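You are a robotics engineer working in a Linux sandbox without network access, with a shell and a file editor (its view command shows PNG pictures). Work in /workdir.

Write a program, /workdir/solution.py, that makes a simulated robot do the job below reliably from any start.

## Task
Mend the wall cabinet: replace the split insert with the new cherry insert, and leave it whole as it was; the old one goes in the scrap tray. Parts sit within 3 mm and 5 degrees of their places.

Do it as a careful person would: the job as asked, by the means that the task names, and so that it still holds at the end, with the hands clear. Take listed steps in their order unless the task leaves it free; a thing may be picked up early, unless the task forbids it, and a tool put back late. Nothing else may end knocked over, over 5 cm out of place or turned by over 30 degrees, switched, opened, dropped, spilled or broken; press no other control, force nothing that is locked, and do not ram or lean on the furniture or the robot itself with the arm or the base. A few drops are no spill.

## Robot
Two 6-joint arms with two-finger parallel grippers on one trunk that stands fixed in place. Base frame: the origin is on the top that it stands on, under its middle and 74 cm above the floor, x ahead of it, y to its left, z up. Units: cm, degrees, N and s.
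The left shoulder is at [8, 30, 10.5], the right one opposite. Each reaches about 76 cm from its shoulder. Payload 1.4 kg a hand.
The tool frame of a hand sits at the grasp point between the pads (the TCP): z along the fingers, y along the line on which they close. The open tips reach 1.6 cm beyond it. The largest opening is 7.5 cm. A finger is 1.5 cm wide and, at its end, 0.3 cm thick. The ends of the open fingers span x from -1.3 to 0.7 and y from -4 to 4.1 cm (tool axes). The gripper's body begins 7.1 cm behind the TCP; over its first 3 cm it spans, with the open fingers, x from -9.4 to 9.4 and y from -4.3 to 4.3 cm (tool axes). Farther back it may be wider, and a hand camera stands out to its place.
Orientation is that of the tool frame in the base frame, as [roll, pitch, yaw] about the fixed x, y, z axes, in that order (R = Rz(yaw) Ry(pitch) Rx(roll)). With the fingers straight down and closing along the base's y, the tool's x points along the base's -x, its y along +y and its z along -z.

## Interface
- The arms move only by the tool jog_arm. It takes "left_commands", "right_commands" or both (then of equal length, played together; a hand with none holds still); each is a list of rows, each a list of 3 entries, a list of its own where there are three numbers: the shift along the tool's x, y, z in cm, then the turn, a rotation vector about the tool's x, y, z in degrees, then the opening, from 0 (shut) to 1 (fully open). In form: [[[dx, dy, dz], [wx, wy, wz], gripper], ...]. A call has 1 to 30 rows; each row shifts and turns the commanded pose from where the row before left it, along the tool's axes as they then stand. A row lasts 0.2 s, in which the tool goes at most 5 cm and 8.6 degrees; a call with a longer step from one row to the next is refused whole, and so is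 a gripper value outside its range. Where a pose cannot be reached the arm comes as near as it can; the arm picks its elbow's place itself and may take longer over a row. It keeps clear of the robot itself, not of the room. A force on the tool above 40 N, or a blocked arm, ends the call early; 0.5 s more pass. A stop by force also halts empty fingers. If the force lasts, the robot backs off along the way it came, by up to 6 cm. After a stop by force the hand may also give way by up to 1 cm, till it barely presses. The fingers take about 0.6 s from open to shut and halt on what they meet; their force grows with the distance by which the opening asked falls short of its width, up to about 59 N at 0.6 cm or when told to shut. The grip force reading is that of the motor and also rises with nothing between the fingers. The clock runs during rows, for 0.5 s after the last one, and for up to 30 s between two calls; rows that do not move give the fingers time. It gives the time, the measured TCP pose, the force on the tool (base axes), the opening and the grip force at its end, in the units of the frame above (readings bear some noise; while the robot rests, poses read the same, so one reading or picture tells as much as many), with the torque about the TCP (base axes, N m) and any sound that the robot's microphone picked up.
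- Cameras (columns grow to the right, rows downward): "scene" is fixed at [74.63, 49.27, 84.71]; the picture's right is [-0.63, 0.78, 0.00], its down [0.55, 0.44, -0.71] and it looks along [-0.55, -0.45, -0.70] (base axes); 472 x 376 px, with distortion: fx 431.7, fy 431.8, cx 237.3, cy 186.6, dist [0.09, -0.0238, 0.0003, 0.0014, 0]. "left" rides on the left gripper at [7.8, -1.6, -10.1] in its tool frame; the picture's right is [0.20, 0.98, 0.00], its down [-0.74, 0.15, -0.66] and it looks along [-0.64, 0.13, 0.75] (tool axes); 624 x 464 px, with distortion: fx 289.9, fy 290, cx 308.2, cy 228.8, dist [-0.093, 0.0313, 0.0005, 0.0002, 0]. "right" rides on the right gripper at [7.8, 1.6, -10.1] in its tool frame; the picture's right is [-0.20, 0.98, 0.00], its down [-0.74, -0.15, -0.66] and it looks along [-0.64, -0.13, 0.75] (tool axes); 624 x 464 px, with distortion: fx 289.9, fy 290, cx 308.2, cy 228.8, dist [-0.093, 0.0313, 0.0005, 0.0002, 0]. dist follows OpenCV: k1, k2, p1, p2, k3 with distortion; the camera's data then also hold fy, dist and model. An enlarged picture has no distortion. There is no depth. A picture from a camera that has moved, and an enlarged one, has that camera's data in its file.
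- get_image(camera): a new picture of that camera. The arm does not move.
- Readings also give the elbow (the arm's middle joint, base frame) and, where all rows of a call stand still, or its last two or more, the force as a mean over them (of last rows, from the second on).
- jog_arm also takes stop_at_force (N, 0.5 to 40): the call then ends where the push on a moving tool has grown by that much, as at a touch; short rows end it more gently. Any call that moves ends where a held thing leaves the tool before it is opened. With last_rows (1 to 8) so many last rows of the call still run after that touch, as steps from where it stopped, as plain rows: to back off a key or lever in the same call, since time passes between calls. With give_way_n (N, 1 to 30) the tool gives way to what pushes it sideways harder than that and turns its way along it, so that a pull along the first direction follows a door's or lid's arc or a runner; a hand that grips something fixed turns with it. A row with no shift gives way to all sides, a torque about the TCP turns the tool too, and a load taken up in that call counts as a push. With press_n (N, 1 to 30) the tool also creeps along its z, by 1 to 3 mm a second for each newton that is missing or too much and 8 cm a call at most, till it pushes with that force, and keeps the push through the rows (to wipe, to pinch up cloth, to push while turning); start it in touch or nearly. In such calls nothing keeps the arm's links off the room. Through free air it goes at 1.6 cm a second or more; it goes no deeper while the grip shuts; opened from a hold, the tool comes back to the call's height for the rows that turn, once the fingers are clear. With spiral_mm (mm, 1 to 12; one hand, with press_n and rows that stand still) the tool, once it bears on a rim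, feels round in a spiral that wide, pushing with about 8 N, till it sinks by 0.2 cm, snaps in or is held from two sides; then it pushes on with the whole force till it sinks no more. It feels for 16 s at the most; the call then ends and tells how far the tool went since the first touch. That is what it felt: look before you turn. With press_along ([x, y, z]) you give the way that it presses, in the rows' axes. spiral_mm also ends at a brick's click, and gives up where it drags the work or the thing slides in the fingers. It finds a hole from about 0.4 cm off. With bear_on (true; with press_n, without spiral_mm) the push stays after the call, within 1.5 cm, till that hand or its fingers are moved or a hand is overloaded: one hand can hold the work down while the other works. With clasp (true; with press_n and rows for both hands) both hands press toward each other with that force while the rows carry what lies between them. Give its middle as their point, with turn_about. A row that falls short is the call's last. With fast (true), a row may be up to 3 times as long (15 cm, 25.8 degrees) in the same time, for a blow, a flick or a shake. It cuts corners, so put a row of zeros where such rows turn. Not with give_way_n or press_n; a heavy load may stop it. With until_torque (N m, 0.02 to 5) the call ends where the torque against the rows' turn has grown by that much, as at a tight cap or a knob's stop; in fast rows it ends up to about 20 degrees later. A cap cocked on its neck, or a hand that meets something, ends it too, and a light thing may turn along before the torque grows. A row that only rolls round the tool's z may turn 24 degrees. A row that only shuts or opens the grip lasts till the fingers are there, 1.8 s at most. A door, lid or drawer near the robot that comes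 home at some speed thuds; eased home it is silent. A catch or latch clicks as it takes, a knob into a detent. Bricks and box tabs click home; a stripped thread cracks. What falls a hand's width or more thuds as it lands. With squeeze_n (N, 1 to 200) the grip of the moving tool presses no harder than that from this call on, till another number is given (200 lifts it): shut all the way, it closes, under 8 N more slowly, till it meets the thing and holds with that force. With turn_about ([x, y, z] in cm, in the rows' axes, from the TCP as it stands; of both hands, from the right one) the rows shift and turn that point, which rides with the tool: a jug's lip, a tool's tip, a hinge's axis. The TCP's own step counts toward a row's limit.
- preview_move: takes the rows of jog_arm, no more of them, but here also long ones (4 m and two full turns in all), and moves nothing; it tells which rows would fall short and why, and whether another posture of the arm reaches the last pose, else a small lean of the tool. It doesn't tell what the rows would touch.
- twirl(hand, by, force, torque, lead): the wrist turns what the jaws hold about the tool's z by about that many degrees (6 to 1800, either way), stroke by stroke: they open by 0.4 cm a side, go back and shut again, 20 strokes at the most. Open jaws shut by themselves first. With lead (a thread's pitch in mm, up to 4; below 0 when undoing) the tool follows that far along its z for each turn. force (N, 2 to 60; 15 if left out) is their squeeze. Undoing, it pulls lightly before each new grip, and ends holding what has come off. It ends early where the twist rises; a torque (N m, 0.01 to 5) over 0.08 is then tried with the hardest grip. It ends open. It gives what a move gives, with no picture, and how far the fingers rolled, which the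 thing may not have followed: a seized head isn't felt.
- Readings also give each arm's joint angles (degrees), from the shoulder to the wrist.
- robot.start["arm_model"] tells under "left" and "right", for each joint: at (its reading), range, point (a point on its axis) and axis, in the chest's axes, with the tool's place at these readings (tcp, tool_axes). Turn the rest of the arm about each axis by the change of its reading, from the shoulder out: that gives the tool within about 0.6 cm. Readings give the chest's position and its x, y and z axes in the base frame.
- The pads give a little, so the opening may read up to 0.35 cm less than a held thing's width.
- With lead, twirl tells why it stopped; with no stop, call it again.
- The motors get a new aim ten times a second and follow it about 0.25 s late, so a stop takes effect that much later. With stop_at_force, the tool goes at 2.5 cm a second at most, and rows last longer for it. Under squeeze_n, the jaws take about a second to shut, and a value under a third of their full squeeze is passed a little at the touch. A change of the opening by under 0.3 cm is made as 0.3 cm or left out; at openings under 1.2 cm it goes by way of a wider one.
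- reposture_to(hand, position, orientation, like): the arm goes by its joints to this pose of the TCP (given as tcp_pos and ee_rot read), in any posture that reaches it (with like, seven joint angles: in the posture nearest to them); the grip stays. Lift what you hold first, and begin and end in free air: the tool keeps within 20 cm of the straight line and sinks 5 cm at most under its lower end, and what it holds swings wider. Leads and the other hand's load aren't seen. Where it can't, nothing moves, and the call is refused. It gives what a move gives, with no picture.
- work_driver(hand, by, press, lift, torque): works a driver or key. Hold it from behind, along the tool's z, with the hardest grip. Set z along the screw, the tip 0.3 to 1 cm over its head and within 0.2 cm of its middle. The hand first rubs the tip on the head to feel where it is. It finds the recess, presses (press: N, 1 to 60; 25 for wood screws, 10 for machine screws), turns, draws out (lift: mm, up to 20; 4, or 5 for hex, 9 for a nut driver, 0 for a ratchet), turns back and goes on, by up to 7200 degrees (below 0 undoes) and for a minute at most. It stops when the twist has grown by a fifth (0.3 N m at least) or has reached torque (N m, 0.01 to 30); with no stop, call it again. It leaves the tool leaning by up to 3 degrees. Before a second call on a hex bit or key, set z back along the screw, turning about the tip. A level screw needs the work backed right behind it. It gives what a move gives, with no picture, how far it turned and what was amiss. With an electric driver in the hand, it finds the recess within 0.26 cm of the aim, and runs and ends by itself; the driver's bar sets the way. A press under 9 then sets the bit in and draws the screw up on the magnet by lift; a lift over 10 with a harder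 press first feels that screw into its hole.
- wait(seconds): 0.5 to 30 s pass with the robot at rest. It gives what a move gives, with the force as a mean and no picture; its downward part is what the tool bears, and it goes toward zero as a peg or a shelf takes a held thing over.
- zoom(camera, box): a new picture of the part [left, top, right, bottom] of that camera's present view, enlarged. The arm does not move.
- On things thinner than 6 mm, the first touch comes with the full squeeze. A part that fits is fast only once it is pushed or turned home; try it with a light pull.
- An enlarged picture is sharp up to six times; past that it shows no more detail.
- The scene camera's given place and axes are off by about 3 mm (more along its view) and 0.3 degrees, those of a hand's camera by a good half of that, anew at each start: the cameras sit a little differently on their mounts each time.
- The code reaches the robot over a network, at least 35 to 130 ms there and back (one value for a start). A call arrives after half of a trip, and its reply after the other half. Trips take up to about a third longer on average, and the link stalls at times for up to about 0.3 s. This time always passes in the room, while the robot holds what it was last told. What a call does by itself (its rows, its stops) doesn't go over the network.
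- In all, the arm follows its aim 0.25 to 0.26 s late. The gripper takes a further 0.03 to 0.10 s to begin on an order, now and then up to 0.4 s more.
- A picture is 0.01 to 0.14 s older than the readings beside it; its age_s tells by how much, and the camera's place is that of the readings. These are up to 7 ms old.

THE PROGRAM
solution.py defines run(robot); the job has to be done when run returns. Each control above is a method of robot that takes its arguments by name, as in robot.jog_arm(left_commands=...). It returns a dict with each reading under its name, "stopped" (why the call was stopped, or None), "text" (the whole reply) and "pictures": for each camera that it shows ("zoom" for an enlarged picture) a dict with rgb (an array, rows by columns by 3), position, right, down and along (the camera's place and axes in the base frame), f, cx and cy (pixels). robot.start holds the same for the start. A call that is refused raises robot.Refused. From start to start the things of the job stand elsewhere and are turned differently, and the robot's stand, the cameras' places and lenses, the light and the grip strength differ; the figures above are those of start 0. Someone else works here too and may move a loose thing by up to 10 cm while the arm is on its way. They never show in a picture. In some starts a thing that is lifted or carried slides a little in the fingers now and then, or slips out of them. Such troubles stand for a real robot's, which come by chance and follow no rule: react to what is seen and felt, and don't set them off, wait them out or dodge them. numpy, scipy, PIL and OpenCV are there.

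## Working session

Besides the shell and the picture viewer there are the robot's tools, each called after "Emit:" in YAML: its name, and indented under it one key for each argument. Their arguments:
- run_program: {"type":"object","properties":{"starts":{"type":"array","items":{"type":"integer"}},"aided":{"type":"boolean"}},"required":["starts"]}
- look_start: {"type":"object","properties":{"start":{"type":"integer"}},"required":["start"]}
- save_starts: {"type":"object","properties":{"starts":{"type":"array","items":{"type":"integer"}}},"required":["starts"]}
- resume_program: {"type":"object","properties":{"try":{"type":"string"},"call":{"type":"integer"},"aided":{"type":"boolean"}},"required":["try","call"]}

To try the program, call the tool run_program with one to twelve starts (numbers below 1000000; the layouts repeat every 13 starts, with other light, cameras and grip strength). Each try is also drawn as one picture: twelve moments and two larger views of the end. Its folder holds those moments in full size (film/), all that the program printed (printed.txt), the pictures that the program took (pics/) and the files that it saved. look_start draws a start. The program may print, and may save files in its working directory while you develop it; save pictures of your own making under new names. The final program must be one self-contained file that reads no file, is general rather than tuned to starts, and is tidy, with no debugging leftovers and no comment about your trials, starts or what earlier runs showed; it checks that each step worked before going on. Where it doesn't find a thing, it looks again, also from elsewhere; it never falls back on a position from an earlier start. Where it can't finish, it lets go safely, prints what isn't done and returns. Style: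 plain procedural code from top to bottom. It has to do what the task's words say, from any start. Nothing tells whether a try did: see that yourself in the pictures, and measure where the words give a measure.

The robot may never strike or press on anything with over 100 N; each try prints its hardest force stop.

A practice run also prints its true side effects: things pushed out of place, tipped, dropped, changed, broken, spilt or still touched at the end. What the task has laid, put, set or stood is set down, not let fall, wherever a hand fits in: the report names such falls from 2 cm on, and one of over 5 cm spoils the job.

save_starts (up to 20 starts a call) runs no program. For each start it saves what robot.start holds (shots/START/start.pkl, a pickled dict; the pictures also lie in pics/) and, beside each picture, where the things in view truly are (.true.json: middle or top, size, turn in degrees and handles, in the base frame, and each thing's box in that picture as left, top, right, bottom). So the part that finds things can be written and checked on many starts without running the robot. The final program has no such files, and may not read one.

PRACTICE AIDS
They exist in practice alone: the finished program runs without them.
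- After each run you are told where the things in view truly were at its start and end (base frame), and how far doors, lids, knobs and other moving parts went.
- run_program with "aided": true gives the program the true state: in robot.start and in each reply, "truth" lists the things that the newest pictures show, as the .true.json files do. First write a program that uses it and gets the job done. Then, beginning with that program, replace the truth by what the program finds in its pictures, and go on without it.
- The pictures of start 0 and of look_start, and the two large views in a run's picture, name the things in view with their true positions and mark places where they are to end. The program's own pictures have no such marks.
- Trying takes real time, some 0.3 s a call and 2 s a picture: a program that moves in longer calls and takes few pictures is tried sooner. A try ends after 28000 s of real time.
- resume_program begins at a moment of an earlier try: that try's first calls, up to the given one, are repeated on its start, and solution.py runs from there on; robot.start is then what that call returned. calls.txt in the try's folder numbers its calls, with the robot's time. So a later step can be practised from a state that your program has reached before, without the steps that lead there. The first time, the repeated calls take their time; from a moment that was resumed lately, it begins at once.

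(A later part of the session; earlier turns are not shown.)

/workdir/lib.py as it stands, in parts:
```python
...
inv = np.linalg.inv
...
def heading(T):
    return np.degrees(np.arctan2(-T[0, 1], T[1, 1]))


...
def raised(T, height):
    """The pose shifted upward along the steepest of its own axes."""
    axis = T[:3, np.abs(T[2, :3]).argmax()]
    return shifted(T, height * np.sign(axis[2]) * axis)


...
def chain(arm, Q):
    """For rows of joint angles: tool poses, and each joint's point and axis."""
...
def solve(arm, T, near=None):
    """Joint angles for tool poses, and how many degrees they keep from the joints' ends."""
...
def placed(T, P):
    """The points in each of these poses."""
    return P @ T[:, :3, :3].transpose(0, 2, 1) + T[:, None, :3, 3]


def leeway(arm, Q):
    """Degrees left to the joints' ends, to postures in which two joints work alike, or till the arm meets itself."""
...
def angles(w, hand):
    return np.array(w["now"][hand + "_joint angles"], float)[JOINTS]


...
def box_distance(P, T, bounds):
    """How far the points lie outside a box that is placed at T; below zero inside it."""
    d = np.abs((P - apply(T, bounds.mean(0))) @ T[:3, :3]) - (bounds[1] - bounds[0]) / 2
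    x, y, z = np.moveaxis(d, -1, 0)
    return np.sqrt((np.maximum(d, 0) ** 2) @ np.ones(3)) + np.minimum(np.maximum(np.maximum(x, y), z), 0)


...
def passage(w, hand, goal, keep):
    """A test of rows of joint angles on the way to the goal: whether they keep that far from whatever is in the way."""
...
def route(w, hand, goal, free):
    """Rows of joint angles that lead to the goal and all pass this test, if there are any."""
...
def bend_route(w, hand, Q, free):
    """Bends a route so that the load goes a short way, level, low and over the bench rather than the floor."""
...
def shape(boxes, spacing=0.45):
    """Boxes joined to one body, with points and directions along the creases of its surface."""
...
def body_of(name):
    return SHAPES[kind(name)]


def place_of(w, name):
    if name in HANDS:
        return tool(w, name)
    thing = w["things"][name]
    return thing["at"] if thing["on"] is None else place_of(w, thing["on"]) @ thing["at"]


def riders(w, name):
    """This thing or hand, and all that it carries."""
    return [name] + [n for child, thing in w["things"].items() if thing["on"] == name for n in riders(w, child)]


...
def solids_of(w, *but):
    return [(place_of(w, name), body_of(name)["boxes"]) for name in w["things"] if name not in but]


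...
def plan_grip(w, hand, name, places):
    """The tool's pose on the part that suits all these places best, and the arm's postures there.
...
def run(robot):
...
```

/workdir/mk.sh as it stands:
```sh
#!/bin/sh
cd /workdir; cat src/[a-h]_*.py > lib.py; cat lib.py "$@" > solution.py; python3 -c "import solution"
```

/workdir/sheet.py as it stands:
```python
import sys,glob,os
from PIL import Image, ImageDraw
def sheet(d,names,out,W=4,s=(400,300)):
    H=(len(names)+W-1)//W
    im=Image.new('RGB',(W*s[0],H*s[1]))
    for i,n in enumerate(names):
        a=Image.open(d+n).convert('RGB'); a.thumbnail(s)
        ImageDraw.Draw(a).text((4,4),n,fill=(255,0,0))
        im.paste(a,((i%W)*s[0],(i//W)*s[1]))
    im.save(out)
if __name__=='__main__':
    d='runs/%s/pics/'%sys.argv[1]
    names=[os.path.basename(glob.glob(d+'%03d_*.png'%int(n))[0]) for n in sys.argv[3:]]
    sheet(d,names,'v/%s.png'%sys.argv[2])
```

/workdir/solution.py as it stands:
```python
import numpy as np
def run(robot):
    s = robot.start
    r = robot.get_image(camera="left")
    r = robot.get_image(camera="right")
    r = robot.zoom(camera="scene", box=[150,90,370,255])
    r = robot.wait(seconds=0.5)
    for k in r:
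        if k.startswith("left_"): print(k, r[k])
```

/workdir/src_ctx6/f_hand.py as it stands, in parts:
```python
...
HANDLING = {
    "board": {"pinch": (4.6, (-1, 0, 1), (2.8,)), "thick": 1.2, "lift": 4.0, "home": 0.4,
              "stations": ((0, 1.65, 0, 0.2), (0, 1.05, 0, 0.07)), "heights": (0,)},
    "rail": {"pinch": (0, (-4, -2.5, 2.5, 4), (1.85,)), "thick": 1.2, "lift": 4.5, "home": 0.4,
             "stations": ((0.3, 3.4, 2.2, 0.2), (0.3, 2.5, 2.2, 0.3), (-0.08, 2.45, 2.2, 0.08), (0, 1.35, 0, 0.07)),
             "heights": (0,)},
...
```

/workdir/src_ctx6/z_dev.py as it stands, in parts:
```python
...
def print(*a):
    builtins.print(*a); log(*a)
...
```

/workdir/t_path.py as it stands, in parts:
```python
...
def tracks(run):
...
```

View /workdir/runs/028_start402/film.png

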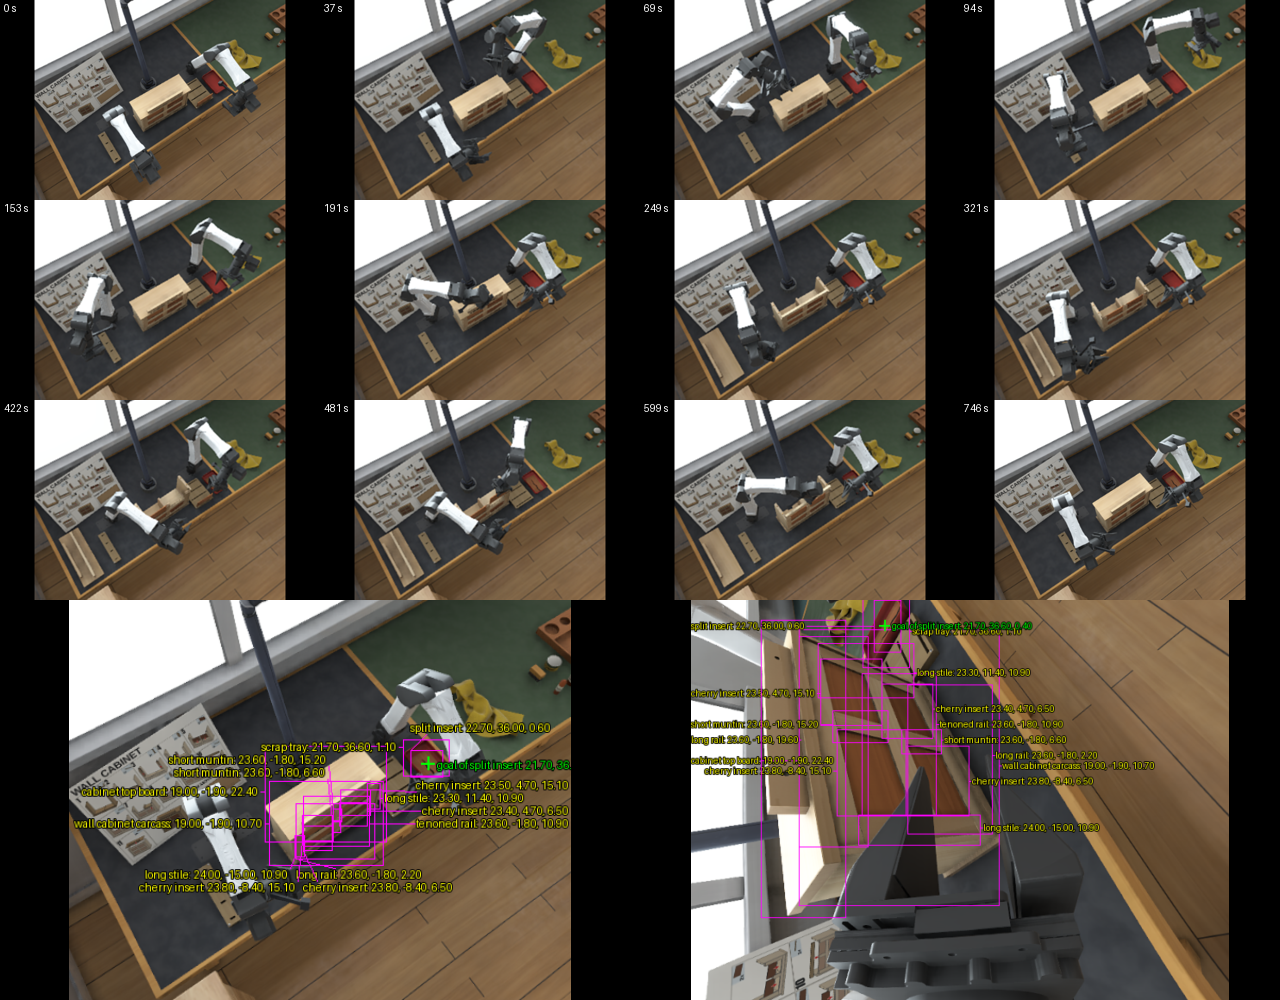

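View /workdir/runs/028_start408/film.png

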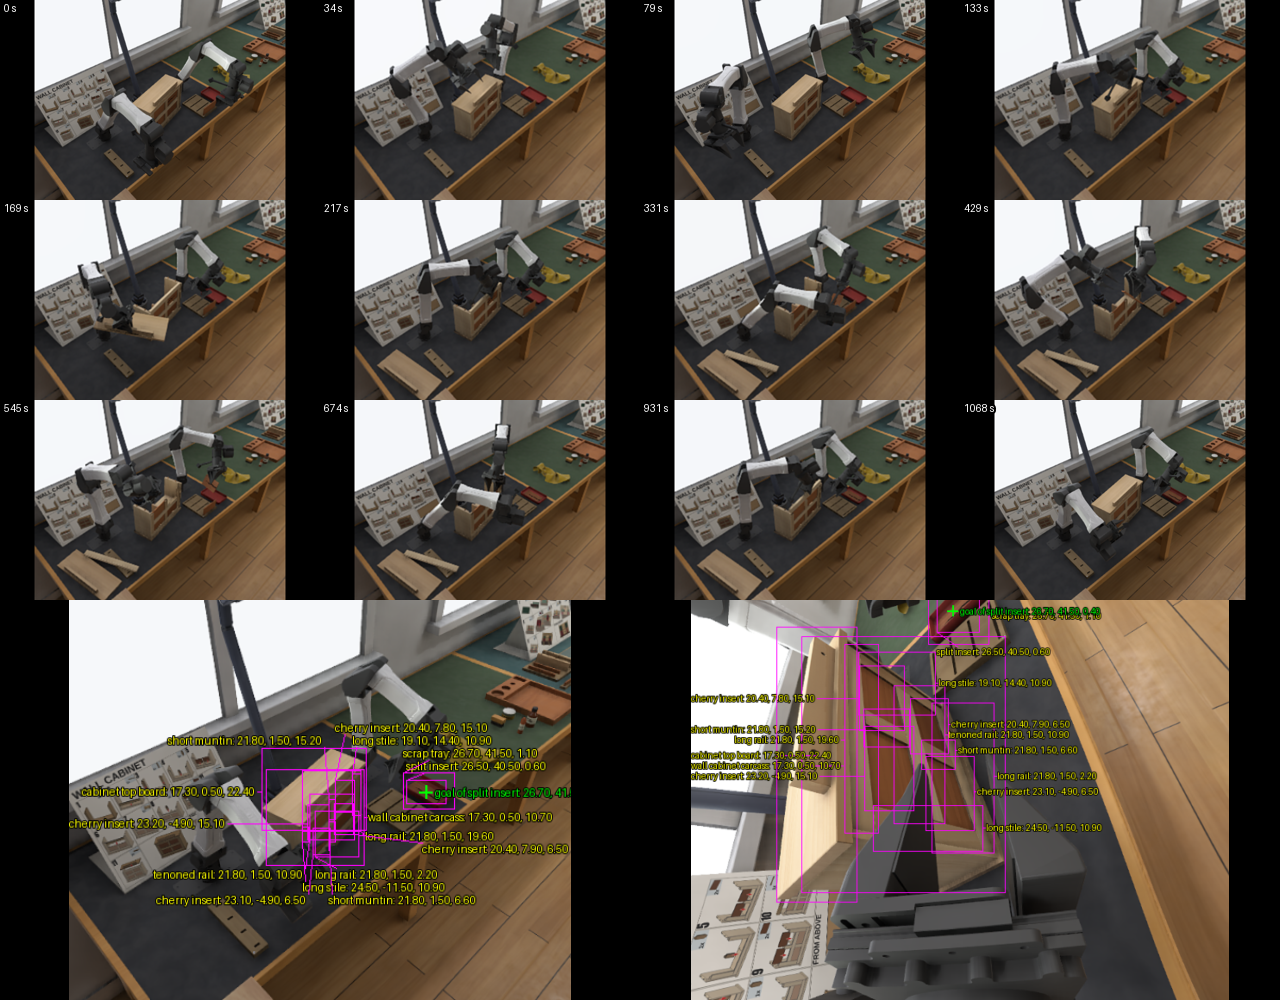

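```bash
cd /workdir && python sheet.py 028_start402 a 56 68 94 103 133 141 183 247 276 322 348 394 && python sheet.py 028_start408 b 98 122 131 141 148 161 167 168 169 182 208 224 && sed -n 1,60p src/g_rescue.py | head -45 && sed -n 114,185p src/g_rescue.py
```

```text
# ---------------------------------------------------------------- mishaps

def rests_of(name, heights):
    """The poses, about the vertical through the origin, in which a thing can come to rest at these heights."""
    half, _, height = body_of(name)["bounds"][1]
    standing, lying = pose(), pose((-height / 2, 0, half), rot((0, 90, 0)))
    ways = {"board": [standing], "rail": [standing, lying], "insert": [lying]}.get(kind(name), [])
    return [shifted(T, z * UP) for T in ways for z in heights] or [standing]


def regain(w, name, likely):
    """Looks from several sides for a thing that has slipped away or been moved, maybe to one of the likely poses."""
    for hand in HANDS:
        if w["grip"][hand] == 0 and not holds(w, hand):
            set_grip(w, hand, OPENING)
            with suppress(Setback):
                glide(w, hand, [shifted(tool(w, hand), 3 * UP)])
    T, C = place_of(w, name), place_of(w, "carcass")
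    hand, spot = "left" if T[1, 3] > 0 else "right", flat(*T[:2, 3], 0)
    top = 20.5 if box_distance(spot[:3, 3], C, SHAPES["carcass"]["bounds"]) < 4 else 0
    area = np.mgrid[-10:10:3j, -12:12:3j, 0:top:2j].reshape(3, -1).T
    likely = [A for A in likely if norm((A - T)[:2, 3]) < 6]
    for side, rise, reach, least in ((0, 55, 15, 0.62), (70, 45, 15, 0.62), (-40, 45, 30, 0.56), (140, 60, 30, 0.5)):
        face(w, hand, spot, area, side + w["chance"].uniform(-15, 15), rise, 22 + reach)
        views = [take(w, camera) for camera in HANDS]
        views.append(take(w, "scene", apply(spot, corners(box(-reach, reach, -reach, reach, 0, top + 4)))))
        turns = heading(T) + np.arange(-90, 90, 5)
        guesses = sweep(w, views, name, T[:2, 3], (reach, reach), turns, rests_of(name, {0, 1.3, top}), 0.01)
        if seek(w, views, name, likely + guesses, FALLEN if kind(name) in HANDLING else SIGHTED, least):
            break
    else:
        raise Trouble("the %s was not found again" % name)
    if kind(name) == "insert" and place_of(w, name)[2, 2] < 0:
        turn_over(w, name)
    if place_of(w, name)[2, 3] > 8:
        note(w, name, "carcass", inv(place_of(w, "carcass")) @ place_of(w, name), GRIPPED)


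def end_grips(name, end, side):
    """Grips across a part's faces from beyond one of its ends, with the camera above (side 1) or below it."""
    _, length, height = body_of(name)["bounds"][1]
    turn = rot((0, 0, 90 * end * side)) @ rot((0, 180, 0))
    return [pose((0, end * (length - 1.6), height / 2), rot((-end * swing, 0, 0)) @ turn) for swing in (50, 65, 80)]
def take_hold(w, hand, name, goal):
    """Gets the part into this hand with the grip that the work needs; a toppled one goes by way of the other hand."""
    if w["things"][name]["on"] not in HANDS:
        try:
            plan_grip(w, hand, name, [place_of(w, name)])
        except Setback:
            if name == "board":
                raise
            fetch(w, other(hand), name, [])
        else:
            fetch(w, hand, name, [goal])
    for _ in range(6):
        G = inv(w["things"][name]["at"])
        if holds(w, hand) and G[2, 2] < -0.3 and abs(G[1, 3]) < body_of(name)["bounds"][1, 1] - 2.5:
            return
        work = plan_grip(w, hand, name, [goal])[0]
        end = np.copysign(1, work[1, 2]) * (1 if holds(w, hand) else -1)
        spare = [end_grips(name, way * end, side) for way in (1, -1) for side in (1, -1)]
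        hand_over(w, name, spare if holds(w, hand) else [[work]] + spare)
    raise Setback("the %s hand gets no good grip on the %s" % (hand, name))


def move_part(w, hand, name, seat, goal, finish, arrived):
    """Fetches a part from its seat or for it and finishes with it as told; after a setback it starts again."""
    lost = None
    for attempt in range(9):
        try:
            if lost:
                regain(w, lost, [w["source"], seat_of(w, seat), raised(seat_of(w, seat), 1.1)] if lost == name else [])
                lost = None
                if arrived():
                    return
            if upright(place_of(w, name)):
                watch_seat(w, hand, name, seat, w["chance"].uniform(-20, 20) if attempt % 3 == 2 else 0)
            take_hold(w, hand, name, goal())
            return finish()
        except Setback as setback:
            print("Trying again: %s." % setback)
            if isinstance(setback, Lost):
                lost = setback.args[0]
            elif w["things"][name]["on"] is None:
                lost = name
    raise Trouble("the %s could not be brought to its place" % name)


def let_go(w, hand):
    """Sets down what the hand still holds, on bare bench if there is a way, and lifts the hand clear."""
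    name = holds(w, hand)
    if name:
        with suppress(Trouble):
            spot = bare_place(w, hand, name, inv(w["things"][name]["at"]), 0)
            if spot is not None:
                go(w, hand, shifted(carrying(w, name, spot), 2 * UP))
        with suppress(Trouble):
            sink(w, hand, 45)
        note(w, name, None, place_of(w, name), GRIPPED)
    with suppress(Trouble):
        set_grip(w, hand, gap(w, hand) + 2.5)
        glide(w, hand, [shifted(tool(w, hand), 5 * UP)])
```

View /workdir/v/a.png

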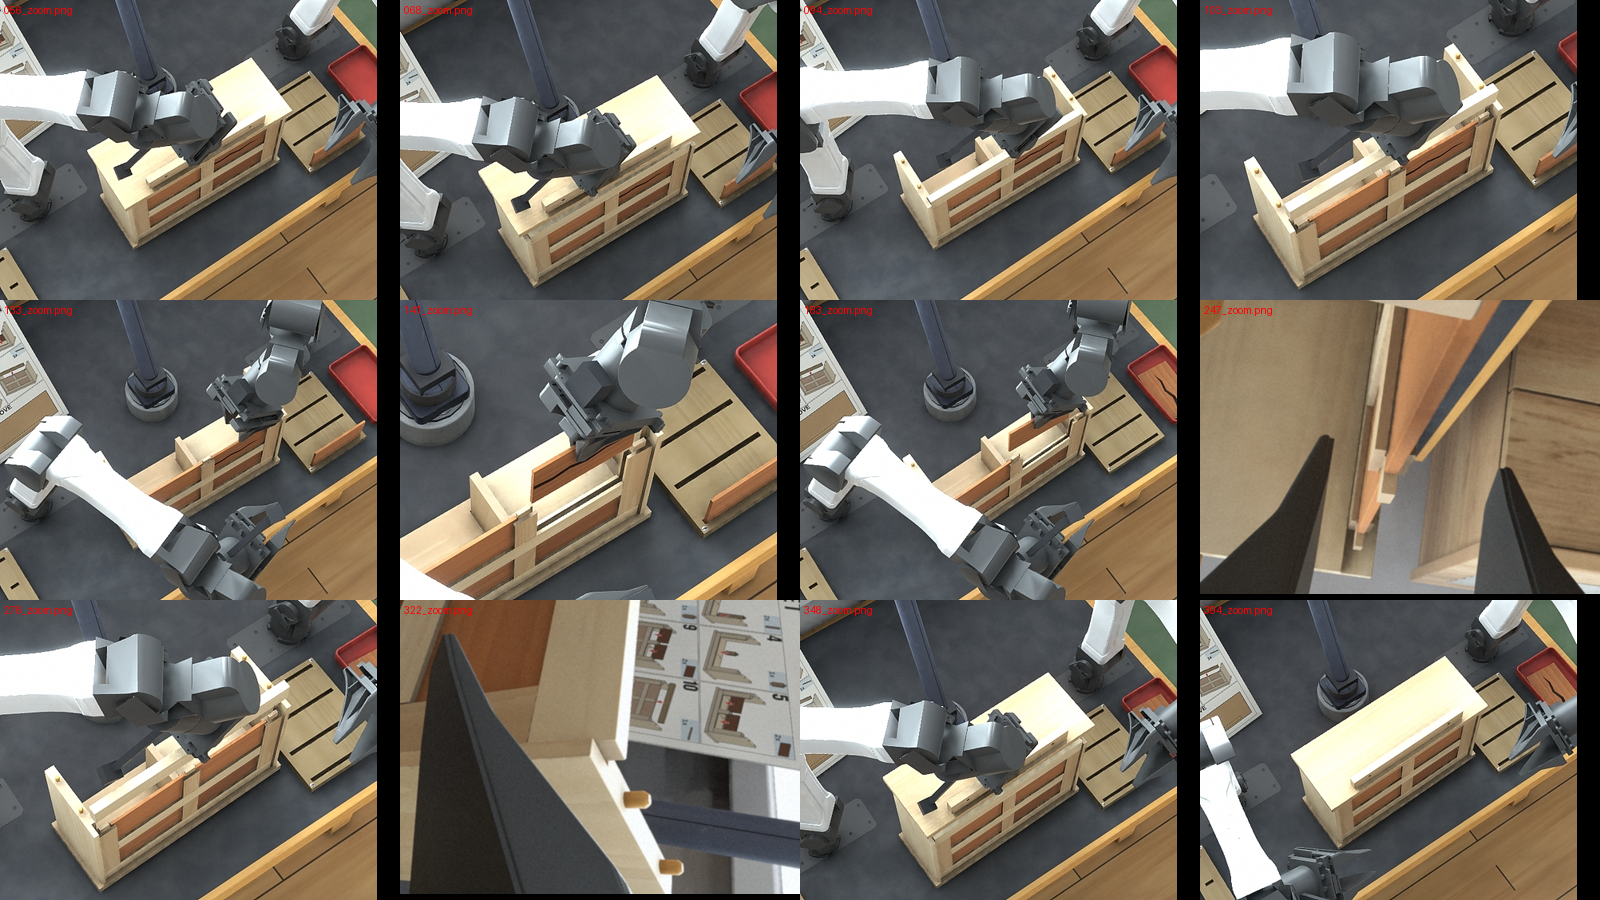

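View /workdir/v/b.png

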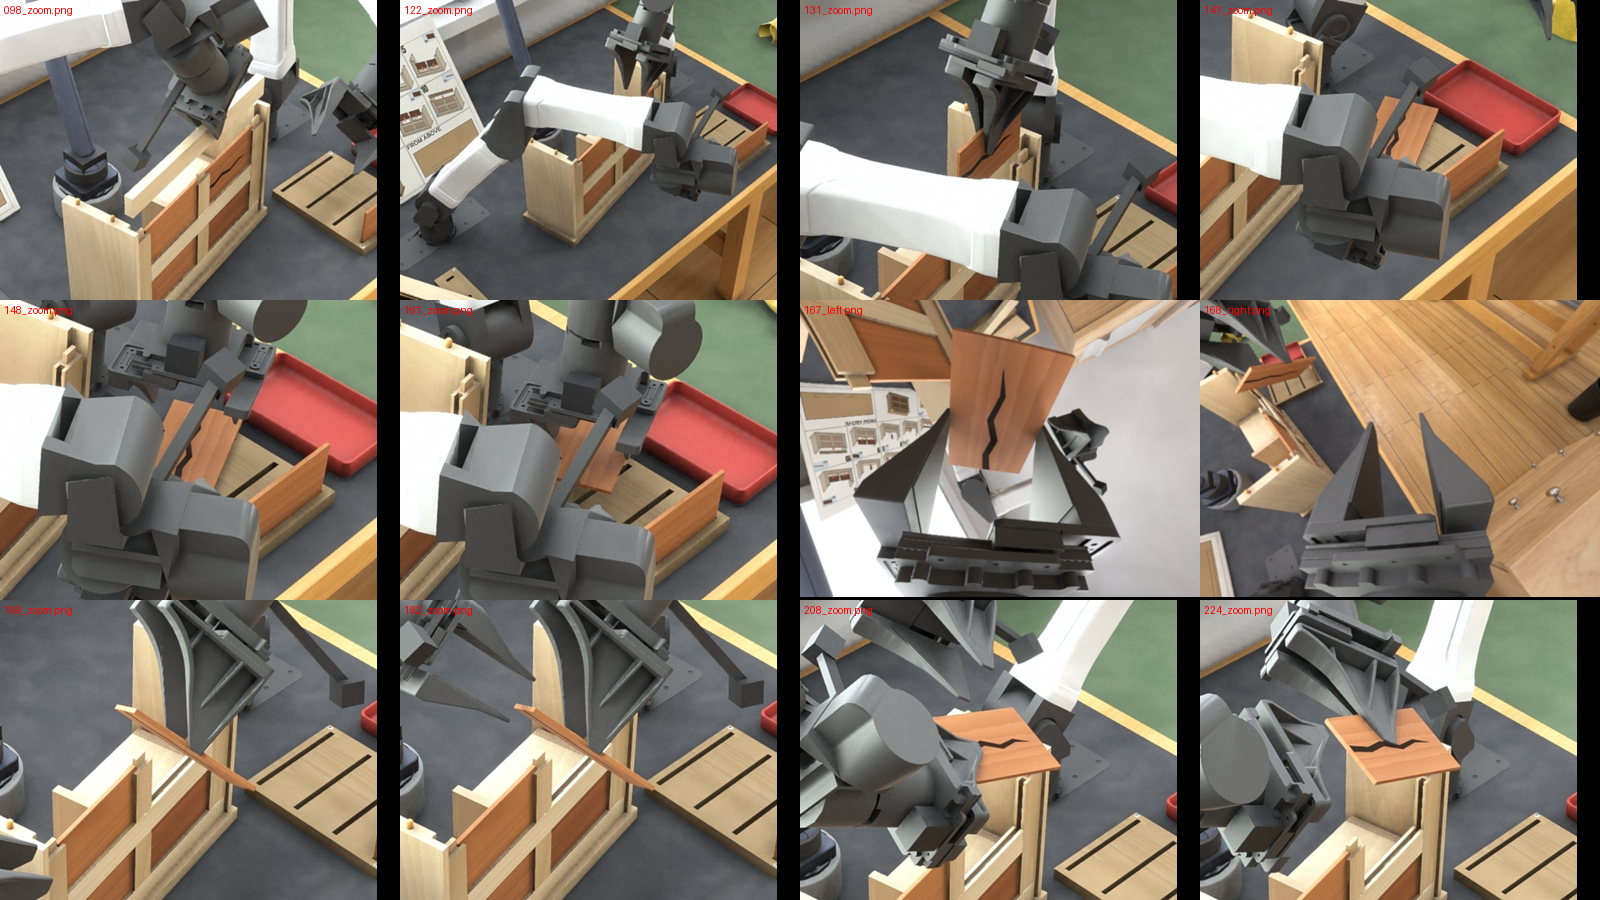

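```bash
cd /workdir && cat > t_over.py <<'E'
import sys,json,glob,cv2,numpy as np
d='runs/%s/pics/'%sys.argv[1]
def load(n):
    p=glob.glob(d+'%03d_*.png'%int(n))[0]; j=json.load(open(p[:-4]+'.json')); im=cv2.imread(p)
    R=np.c_[j['right'],j['down'],j['along']]; K=np.array([[j['f'],0,j['cx']],[0,j.get('fy',j['f']),j['cy']],[0,0,1]])
    return im,R,K
a,Ra,Ka=load(sys.argv[2]); out=[]
for n in sys.argv[3:]:
    b,Rb,Kb=load(n)
    H=Ka@Ra.T@Rb@np.linalg.inv(Kb)
    wb=cv2.warpPerspective(b,H,a.shape[1::-1])
    g=lambda x:cv2.cvtColor(x,cv2.COLOR_BGR2GRAY)
    o=np.dstack([g(wb),g(wb),g(a)]); cv2.putText(o,'%s(red) vs %s'%(sys.argv[2],n),(5,20),0,0.6,(0,255,0),2); out.append(o)
cv2.imwrite('v/a.png',np.hstack(out))
E
python t_over.py 028_start402 56 68 94 && python sheet.py 028_start402 b 54 55 66 67
```

```text
(no output)
```

View /workdir/v/a.png

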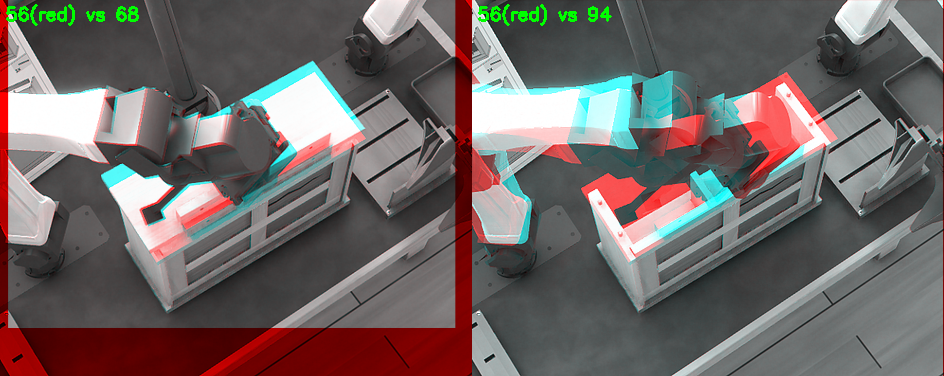

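View /workdir/v/b.png

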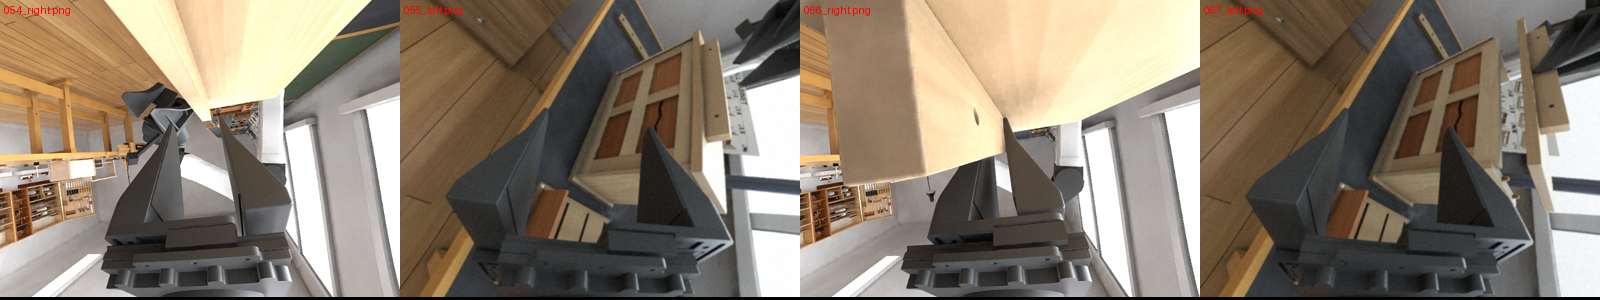

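```bash
cd /workdir && sed -i "s/cv2.imwrite('v\/a.png',np.hstack(out))/out+=[0*o]*(-len(out)%4); cv2.imwrite('v\/a.png',np.vstack([np.hstack(out[k:k+4]) for k in range(0,len(out),4)]))/" t_over.py && python t_over.py 028_start402 94 103 133 141 183 244 276 320 348
```

```text
(no output)
```

View /workdir/v/a.png

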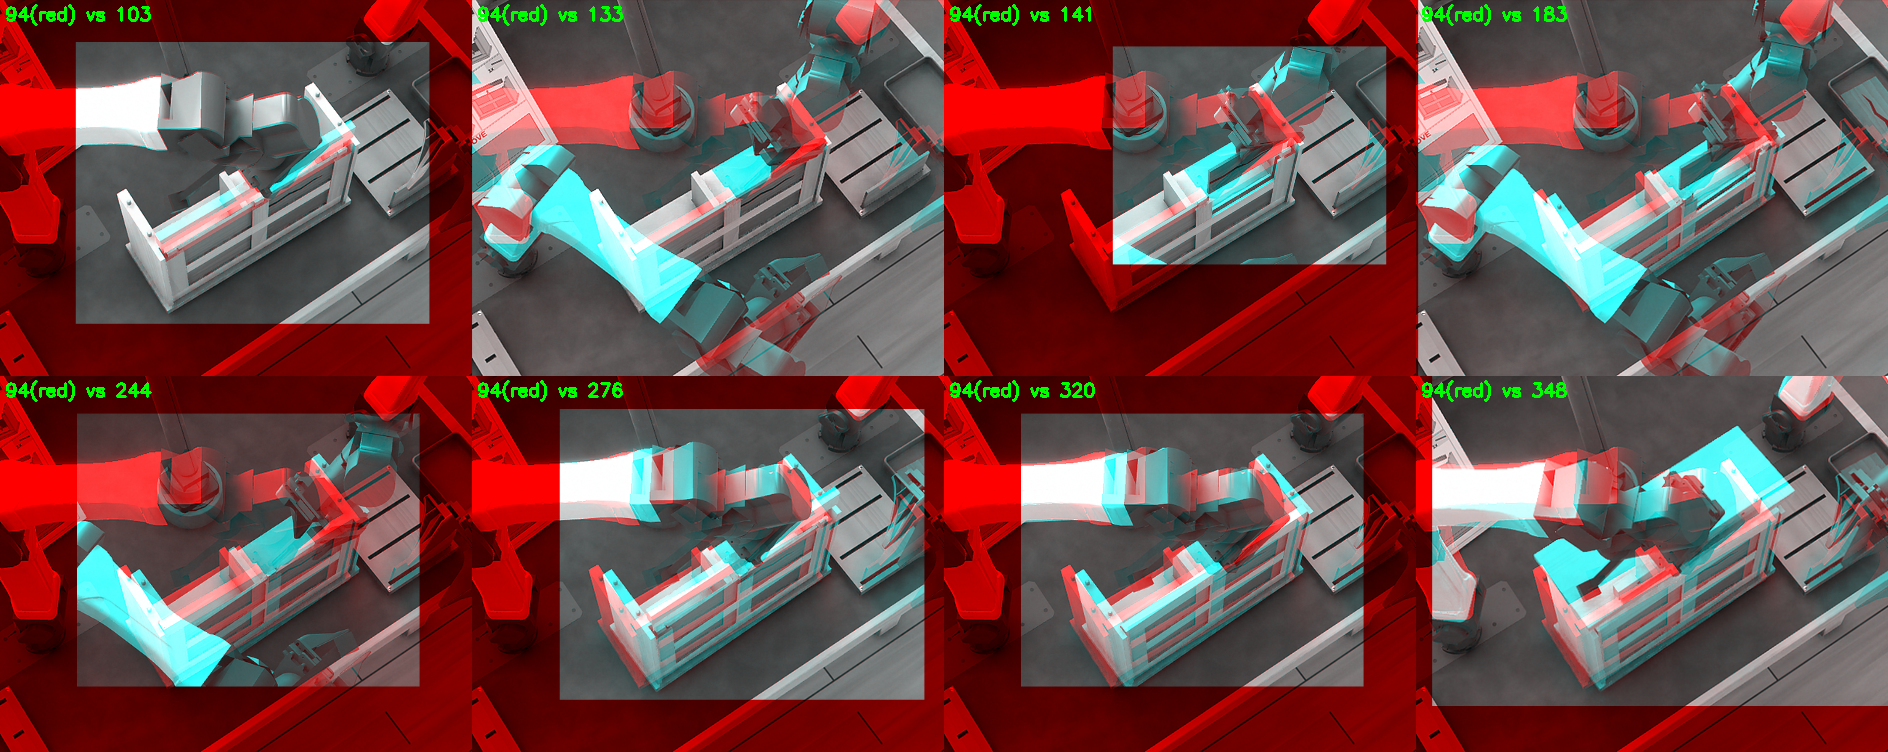

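```bash
cd /workdir && ./mk.sh && nproc && ls -d runs/*/cp_7.pkl | sed 's/runs.//;s/.cp_7.pkl//' | tr '\n' ' ' && cat > t_near.py <<'E'
"""planned carries: least true distance of the dense load to the detailed boxes"""
import sys,time,pickle,numpy as np,lib as S
from multiprocessing import Pool
from t_path import tracks
def dense(name):
    P=[np.mgrid[tuple(slice(a,b,complex(0,int((b-a)/0.4)+2)) for a,b in bx.T)].reshape(3,-1).T for bx in S.body_of(name)['boxes']]
    P=np.vstack(P); b=S.body_of(name)['bounds']
    return P[(np.abs(P[:,None]-b).min(1)<1e-6).sum(1)>=2]
def one(run):
    out=[]
    try:
      for w,hand,name,goal,G in tracks(run):
        res=[]
        for seed in range(2):
            w['chance']=np.random.default_rng(seed); t=time.process_time()
            for keep in (3,2.5,2,1.6,1.2):
                free=S.passage(w,hand,goal,keep); Q=S.route(w,hand,goal,free)
                if Q is not None: break
            if Q is None: res.append('NONE'); continue
            Q=S.bend_route(w,hand,Q,free); t=time.process_time()-t
            Q=np.r_[[S.angles(w,hand)],Q]; u=np.linspace(0,len(Q)-1,3*len(Q)); F=np.transpose([np.interp(u,range(len(Q)),c) for c in Q.T])
            M=S.placed(S.chain(w['arm'][hand],F)[0]@S.inv(G),dense(name))
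            d=np.min([S.box_distance(M,T,b).min(1) for T,bs in S.solids_of(w,*S.riders(w,name)) for b in bs]+[M[...,2].min(1)],axis=0)
            res.append('%.1f%s'%(d.min(),'' if keep==3 else '/k%.1f'%keep))
        out.append('%s %s (l%.0f %.0fs)'%(name[:3],','.join(res),S.leeway(w['arm'][hand],Q).min() if Q is not None else -1,t))
    except Exception as e: out.append(repr(e))
    return '%s L%2d '%(run,int(run.split('start')[1])%13)+' | '.join(out)
if __name__=='__main__':
    with Pool(4) as p:
        for r in p.imap(one,sys.argv[1:]): print(r,flush=True)
E
```

```text
2
016_start102 017_start1 017_start5 017_start7 018_start200 018_start202 018_start203 018_start204 018_start205 021_start223 021_start228 021_start229 021_start233 023_start303 024_start305 024_start306 025_start310 025_start311 026_start314 026_start315 026_start316 026_start317 027_start319 
```

```bash
cd /workdir && export OMP_NUM_THREADS=1 OPENBLAS_NUM_THREADS=1 && sed -i 's/Pool(4)/Pool(2)/' t_near.py && R="017_start1 017_start5 017_start7 018_start203 018_start204 018_start205 021_start233 024_start305 025_start310 026_start314 026_start315 026_start316 026_start317" && echo $R > R.txt && timeout 560 python t_near.py $R
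```

```text
017_start1 L 1 boa 3.4,3.1 (l9 4s) | rai 2.1,2.1 (l8 2s) | lef -0.1,0.0 (l9 2s) | new 1.4,1.2 (l9 2s) | rai 2.9,2.9 (l16 3s) | boa 3.4,3.4 (l10 5s)
017_start5 L 5 boa 3.4,3.4 (l13 6s) | rai 2.1,2.1 (l10 3s) | lef 0.2,0.3 (l15 2s) | new 1.9,1.5 (l8 2s) | rai 2.9,2.9 (l8 2s) | boa 3.5,3.4 (l8 3s)
017_start7 L 7 boa 3.4,3.4 (l8 4s) | rai 2.1,2.1 (l8 3s) | lef -0.2,0.0 (l5 2s) | new 0.5,1.2 (l1 2s) | rai 2.9,2.9 (l8 2s) | boa 3.5,3.5 (l8 3s)
018_start203 L 8 boa 3.3,3.4 (l8 3s) | rai 2.1,2.1 (l8 2s) | lef -0.2,-0.1 (l4 2s) | new 0.6,1.2 (l0 2s) | rai 2.9,2.9 (l8 2s) | boa 3.5,3.5 (l8 5s)
018_start204 L 9 boa 3.4,3.4 (l7 2s) | rai 2.1,2.1 (l5 2s) | lef 0.8,0.1 (l12 2s) | new 2.0,0.9 (l8 2s) | rai 2.9,2.9 (l3 2s) | boa 3.3,3.3 (l5 3s)
018_start205 L10 boa 3.4,3.4 (l8 3s) | rai 2.1,2.1 (l8 2s) | lef 0.3,0.2 (l8 2s) | new 1.8,1.0 (l8 2s) | rai 2.9,2.9 (l9 2s) | boa 3.4,3.4 (l8 4s)
021_start233 L12 boa 3.3,3.4 (l8 3s) | rai 2.1,2.1 (l8 2s) | lef 0.1,0.1 (l8 2s) | new 1.0,1.5 (l14 2s) | rai 2.9,2.9 (l13 3s) | boa 3.4,3.5 (l5 4s)
024_start305 L 6 boa 3.4,3.4 (l5 2s) | rai -0.3,-0.3 (l2 2s) | lef 0.1,0.5 (l8 2s) | new 2.0,0.8 (l12 2s) | rai 0.5,-0.2 (l-0 2s) | boa 1.8,3.1 (l3 3s)
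025_start310 L11 boa 3.4,3.4 (l5 4s) | rai 2.0,1.9 (l-17 3s) | lef -0.1,-0.1 (l8 2s) | new 0.8,1.6 (l4 1s) | rai 1.5,1.0 (l-16 3s) | boa 3.4,3.4 (l9 5s)
026_start314 L 2 boa 3.3,3.4 (l8 2s) | rai 2.1,2.1 (l8 2s) | lef 0.6,0.2 (l7 2s) | new 1.2,0.8 (l15 2s) | rai 2.9,2.9 (l8 2s) | boa 3.4,3.4 (l4 3s)
026_start315 L 3 boa 3.3,3.3 (l8 3s) | rai 2.1,2.1 (l8 2s) | lef -0.2,-0.1 (l9 2s) | new 1.1,1.3 (l9 1s) | rai 2.9,2.9 (l8 2s) | boa 3.5,3.5 (l8 3s)
026_start316 L 4 boa 3.4,3.4 (l8 3s) | rai 2.1,2.1 (l8 2s) | lef 0.1,-0.2 (l10 2s) | new 1.2,1.2 (l9 1s) | rai 2.9,2.9 (l8 3s) | boa 3.5,3.5 (l8 4s)
026_start317 L 5 boa 3.2,3.4 (l8 3s) | rai 2.1,2.1 (l8 2s) | lef 0.5,0.4 (l9 2s) | new 1.6,2.0 (l11 2s) | rai 2.9,2.9 (l9 3s) | boa 3.5,3.4 (l8 2s)
```

```bash
cd /workdir && export OMP_NUM_THREADS=1 && cat > t_lift.py <<'E'
import sys,pickle,numpy as np,lib as S
np.set_printoptions(precision=0,suppress=True,linewidth=200)
for run in open('R.txt').read().split()+['029_start401']:
    w=pickle.load(open(f'runs/{run}/cp_3.pkl','rb'))[0]; hand=w['fitter']; name=w['split']
    T=S.place_of(w,name); txt='%s L%2d %s yaw %.0f at %s'%(run,int(run.split('start')[1])%13,name[:4],S.heading(S.place_of(w,'carcass')),T[:2,3])
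    for lift in (8.6,11,12):
        S.HANDLING['insert']['lift']=lift
        G=S.plan_grip(w,hand,name,[T])[0]
        m=S.solve(w['arm'][hand],np.array([S.raised(T,h)@G for h in (0,4,8,lift,lift+1)]))[1]
        txt+=' | %s tilt %2.0f y%.1f %s'%(lift,np.degrees(np.arccos(-G[2,2]))*np.sign(G[1,2]),G[1,3],m)
    print(txt)
E
python t_lift.py; cat ed.py | head -30
```

```text
017_start1 L 1 left yaw -7 at [22.  5.] | 8.6 tilt -39 y0.0 [36. 27. 18. 16. 14.] | 11 tilt -45 y0.0 [40. 32. 24. 17. 14.] | 12 tilt -48 y0.0 [37. 34. 26. 16. 14.]
017_start5 L 5 left yaw 12 at [19.  8.] | 8.6 tilt -39 y0.0 [30. 29. 20. 19. 17.] | 11 tilt -42 y0.0 [29. 30. 23. 17. 14.] | 12 tilt -45 y0.0 [27. 27. 26. 18. 15.]
def sub(p,old,new,cnt=1):
    s=open(p).read(); assert s.count(old)>=1,(p,old); open(p,'w').write(s.replace(old,new) if cnt==0 else s.replace(old,new,cnt))
def between(p,a,b,new):
    s=open(p).read(); i=s.index(a); j=s.index(b,i) if b else len(s); open(p,'w').write(s[:i]+new+s[j:])
A,B,C,D,E,F,G,Z=['src/'+n for n in('a_base.py','b_motion.py','c_vision.py','d_world.py','e_find.py','f_hand.py','h_job.py','z_dev.py')]
R='src/g_rescue.py'Traceback (most recent call last):
  File "/workdir/t_lift.py", line 8, in <module>
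    G=S.plan_grip(w,hand,name,[T])[0]
      ~~~~~~~~~~~^^^^^^^^^^^^^^^^^
  File "/workdir/lib.py", line 1394, in plan_grip
    raise Setback("the %s hand finds no grip on the %s" % (hand, name))
lib.Setback: the left hand finds no grip on the left insert
```

```bash
cd /workdir && export OMP_NUM_THREADS=1 && python - <<'E'
s=open('t_lift.py').read()
s=s.replace("        G=S.plan_grip(w,hand,name,[T])[0]\n","        try: G=S.plan_grip(w,hand,name,[T])[0]\n        except S.Setback: txt+=' | %s none'%lift; continue\n").replace("(8.6,11,12)","(8.6,10,11)")
open('t_lift.py','w').write(s)
E
python t_lift.py
```

```text
017_start1 L 1 left yaw -7 at [22.  5.] | 8.6 tilt -39 y0.0 [36. 27. 18. 16. 14.] | 10 tilt -45 y0.0 [40. 32. 24. 19. 17.] | 11 tilt -45 y0.0 [40. 32. 24. 17. 14.]
017_start5 L 5 left yaw 12 at [19.  8.] | 8.6 tilt -39 y0.0 [30. 29. 20. 19. 17.] | 10 tilt -42 y0.0 [29. 30. 23. 19. 17.] | 11 tilt -42 y0.0 [29. 30. 23. 17. 14.]
017_start7 L 7 left yaw -17 at [23.  7.] | 8.6 tilt -48 y0.0 [25. 16.  7.  5.  3.] | 10 tilt -48 y0.0 [26. 17.  8.  3.  0.] | 11 none
018_start203 L 8 left yaw -23 at [24.  4.] | 8.6 tilt -48 y0.0 [24. 16.  6.  5.  2.] | 10 tilt -51 y0.0 [21. 18.  9.  3.  1.] | 11 none
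018_start204 L 9 left yaw 17 at [19.  4.] | 8.6 tilt -36 y0.0 [34. 28. 20. 18. 16.] | 10 tilt -39 y0.0 [33. 32. 23. 19. 16.] | 11 tilt -39 y0.0 [33. 32. 23. 16. 14.]
018_start205 L10 left yaw 1 at [20.  2.] | 8.6 tilt -39 y0.0 [39. 30. 21. 19. 17.] | 10 tilt -42 y0.0 [42. 33. 24. 20. 17.] | 11 tilt -42 y0.0 [42. 33. 24. 17. 15.]
021_start233 L12 left yaw -1 at [23.  3.] | 8.6 tilt -39 y0.0 [37. 28. 18. 17. 14.] | 10 tilt -42 y0.0 [40. 31. 22. 17. 14.] | 11 tilt -45 y0.0 [41. 34. 25. 18. 15.]
024_start305 L 6 left yaw 15 at [21. -0.] | 8.6 tilt -36 y0.0 [41. 32. 23. 22. 19.] | 10 tilt -36 y0.0 [41. 32. 23. 18. 16.] | 11 tilt -39 y0.0 [45. 36. 27. 20. 17.]
025_start310 L11 left yaw -11 at [22.  8.] | 8.6 tilt -48 y0.0 [28. 19. 10.  8.  6.] | 10 tilt -48 y0.0 [28. 19. 10.  5.  3.] | 11 tilt -48 y0.0 [28. 19. 10.  3.  0.]
026_start314 L 2 left yaw 2 at [24.  2.] | 8.6 tilt -42 y0.0 [39. 30. 21. 19. 17.] | 10 tilt -45 y0.0 [42. 33. 24. 19. 17.] | 11 tilt -45 y0.0 [42. 33. 24. 17. 14.]
026_start315 L 3 left yaw -9 at [24.  2.] | 8.6 tilt -45 y0.0 [36. 30. 20. 19. 17.] | 10 tilt -48 y0.0 [33. 32. 23. 18. 15.] | 11 tilt -48 y0.0 [33. 32. 23. 15. 13.]
026_start316 L 4 left yaw -4 at [22.  4.] | 8.6 tilt -42 y0.0 [39. 30. 20. 19. 17.] | 10 tilt -45 y0.0 [38. 32. 23. 19. 16.] | 11 tilt -45 y0.0 [38. 32. 23. 16. 14.]
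026_start317 L 5 left yaw 12 at [20.  8.] | 8.6 tilt -36 y0.0 [31. 27. 18. 17. 15.] | 10 tilt -39 y0.0 [30. 30. 21. 17. 15.] | 11 tilt -42 y0.0 [29. 30. 25. 18. 16.]
029_start401 L11 left yaw -11 at [22.  8.] | 8.6 tilt -48 y0.0 [27. 18. 10.  8.  6.] | 10 tilt -48 y0.0 [27. 18. 10.  5.  3.] | 11 tilt -48 y0.0 [27. 18. 10.  3.  0.]
```

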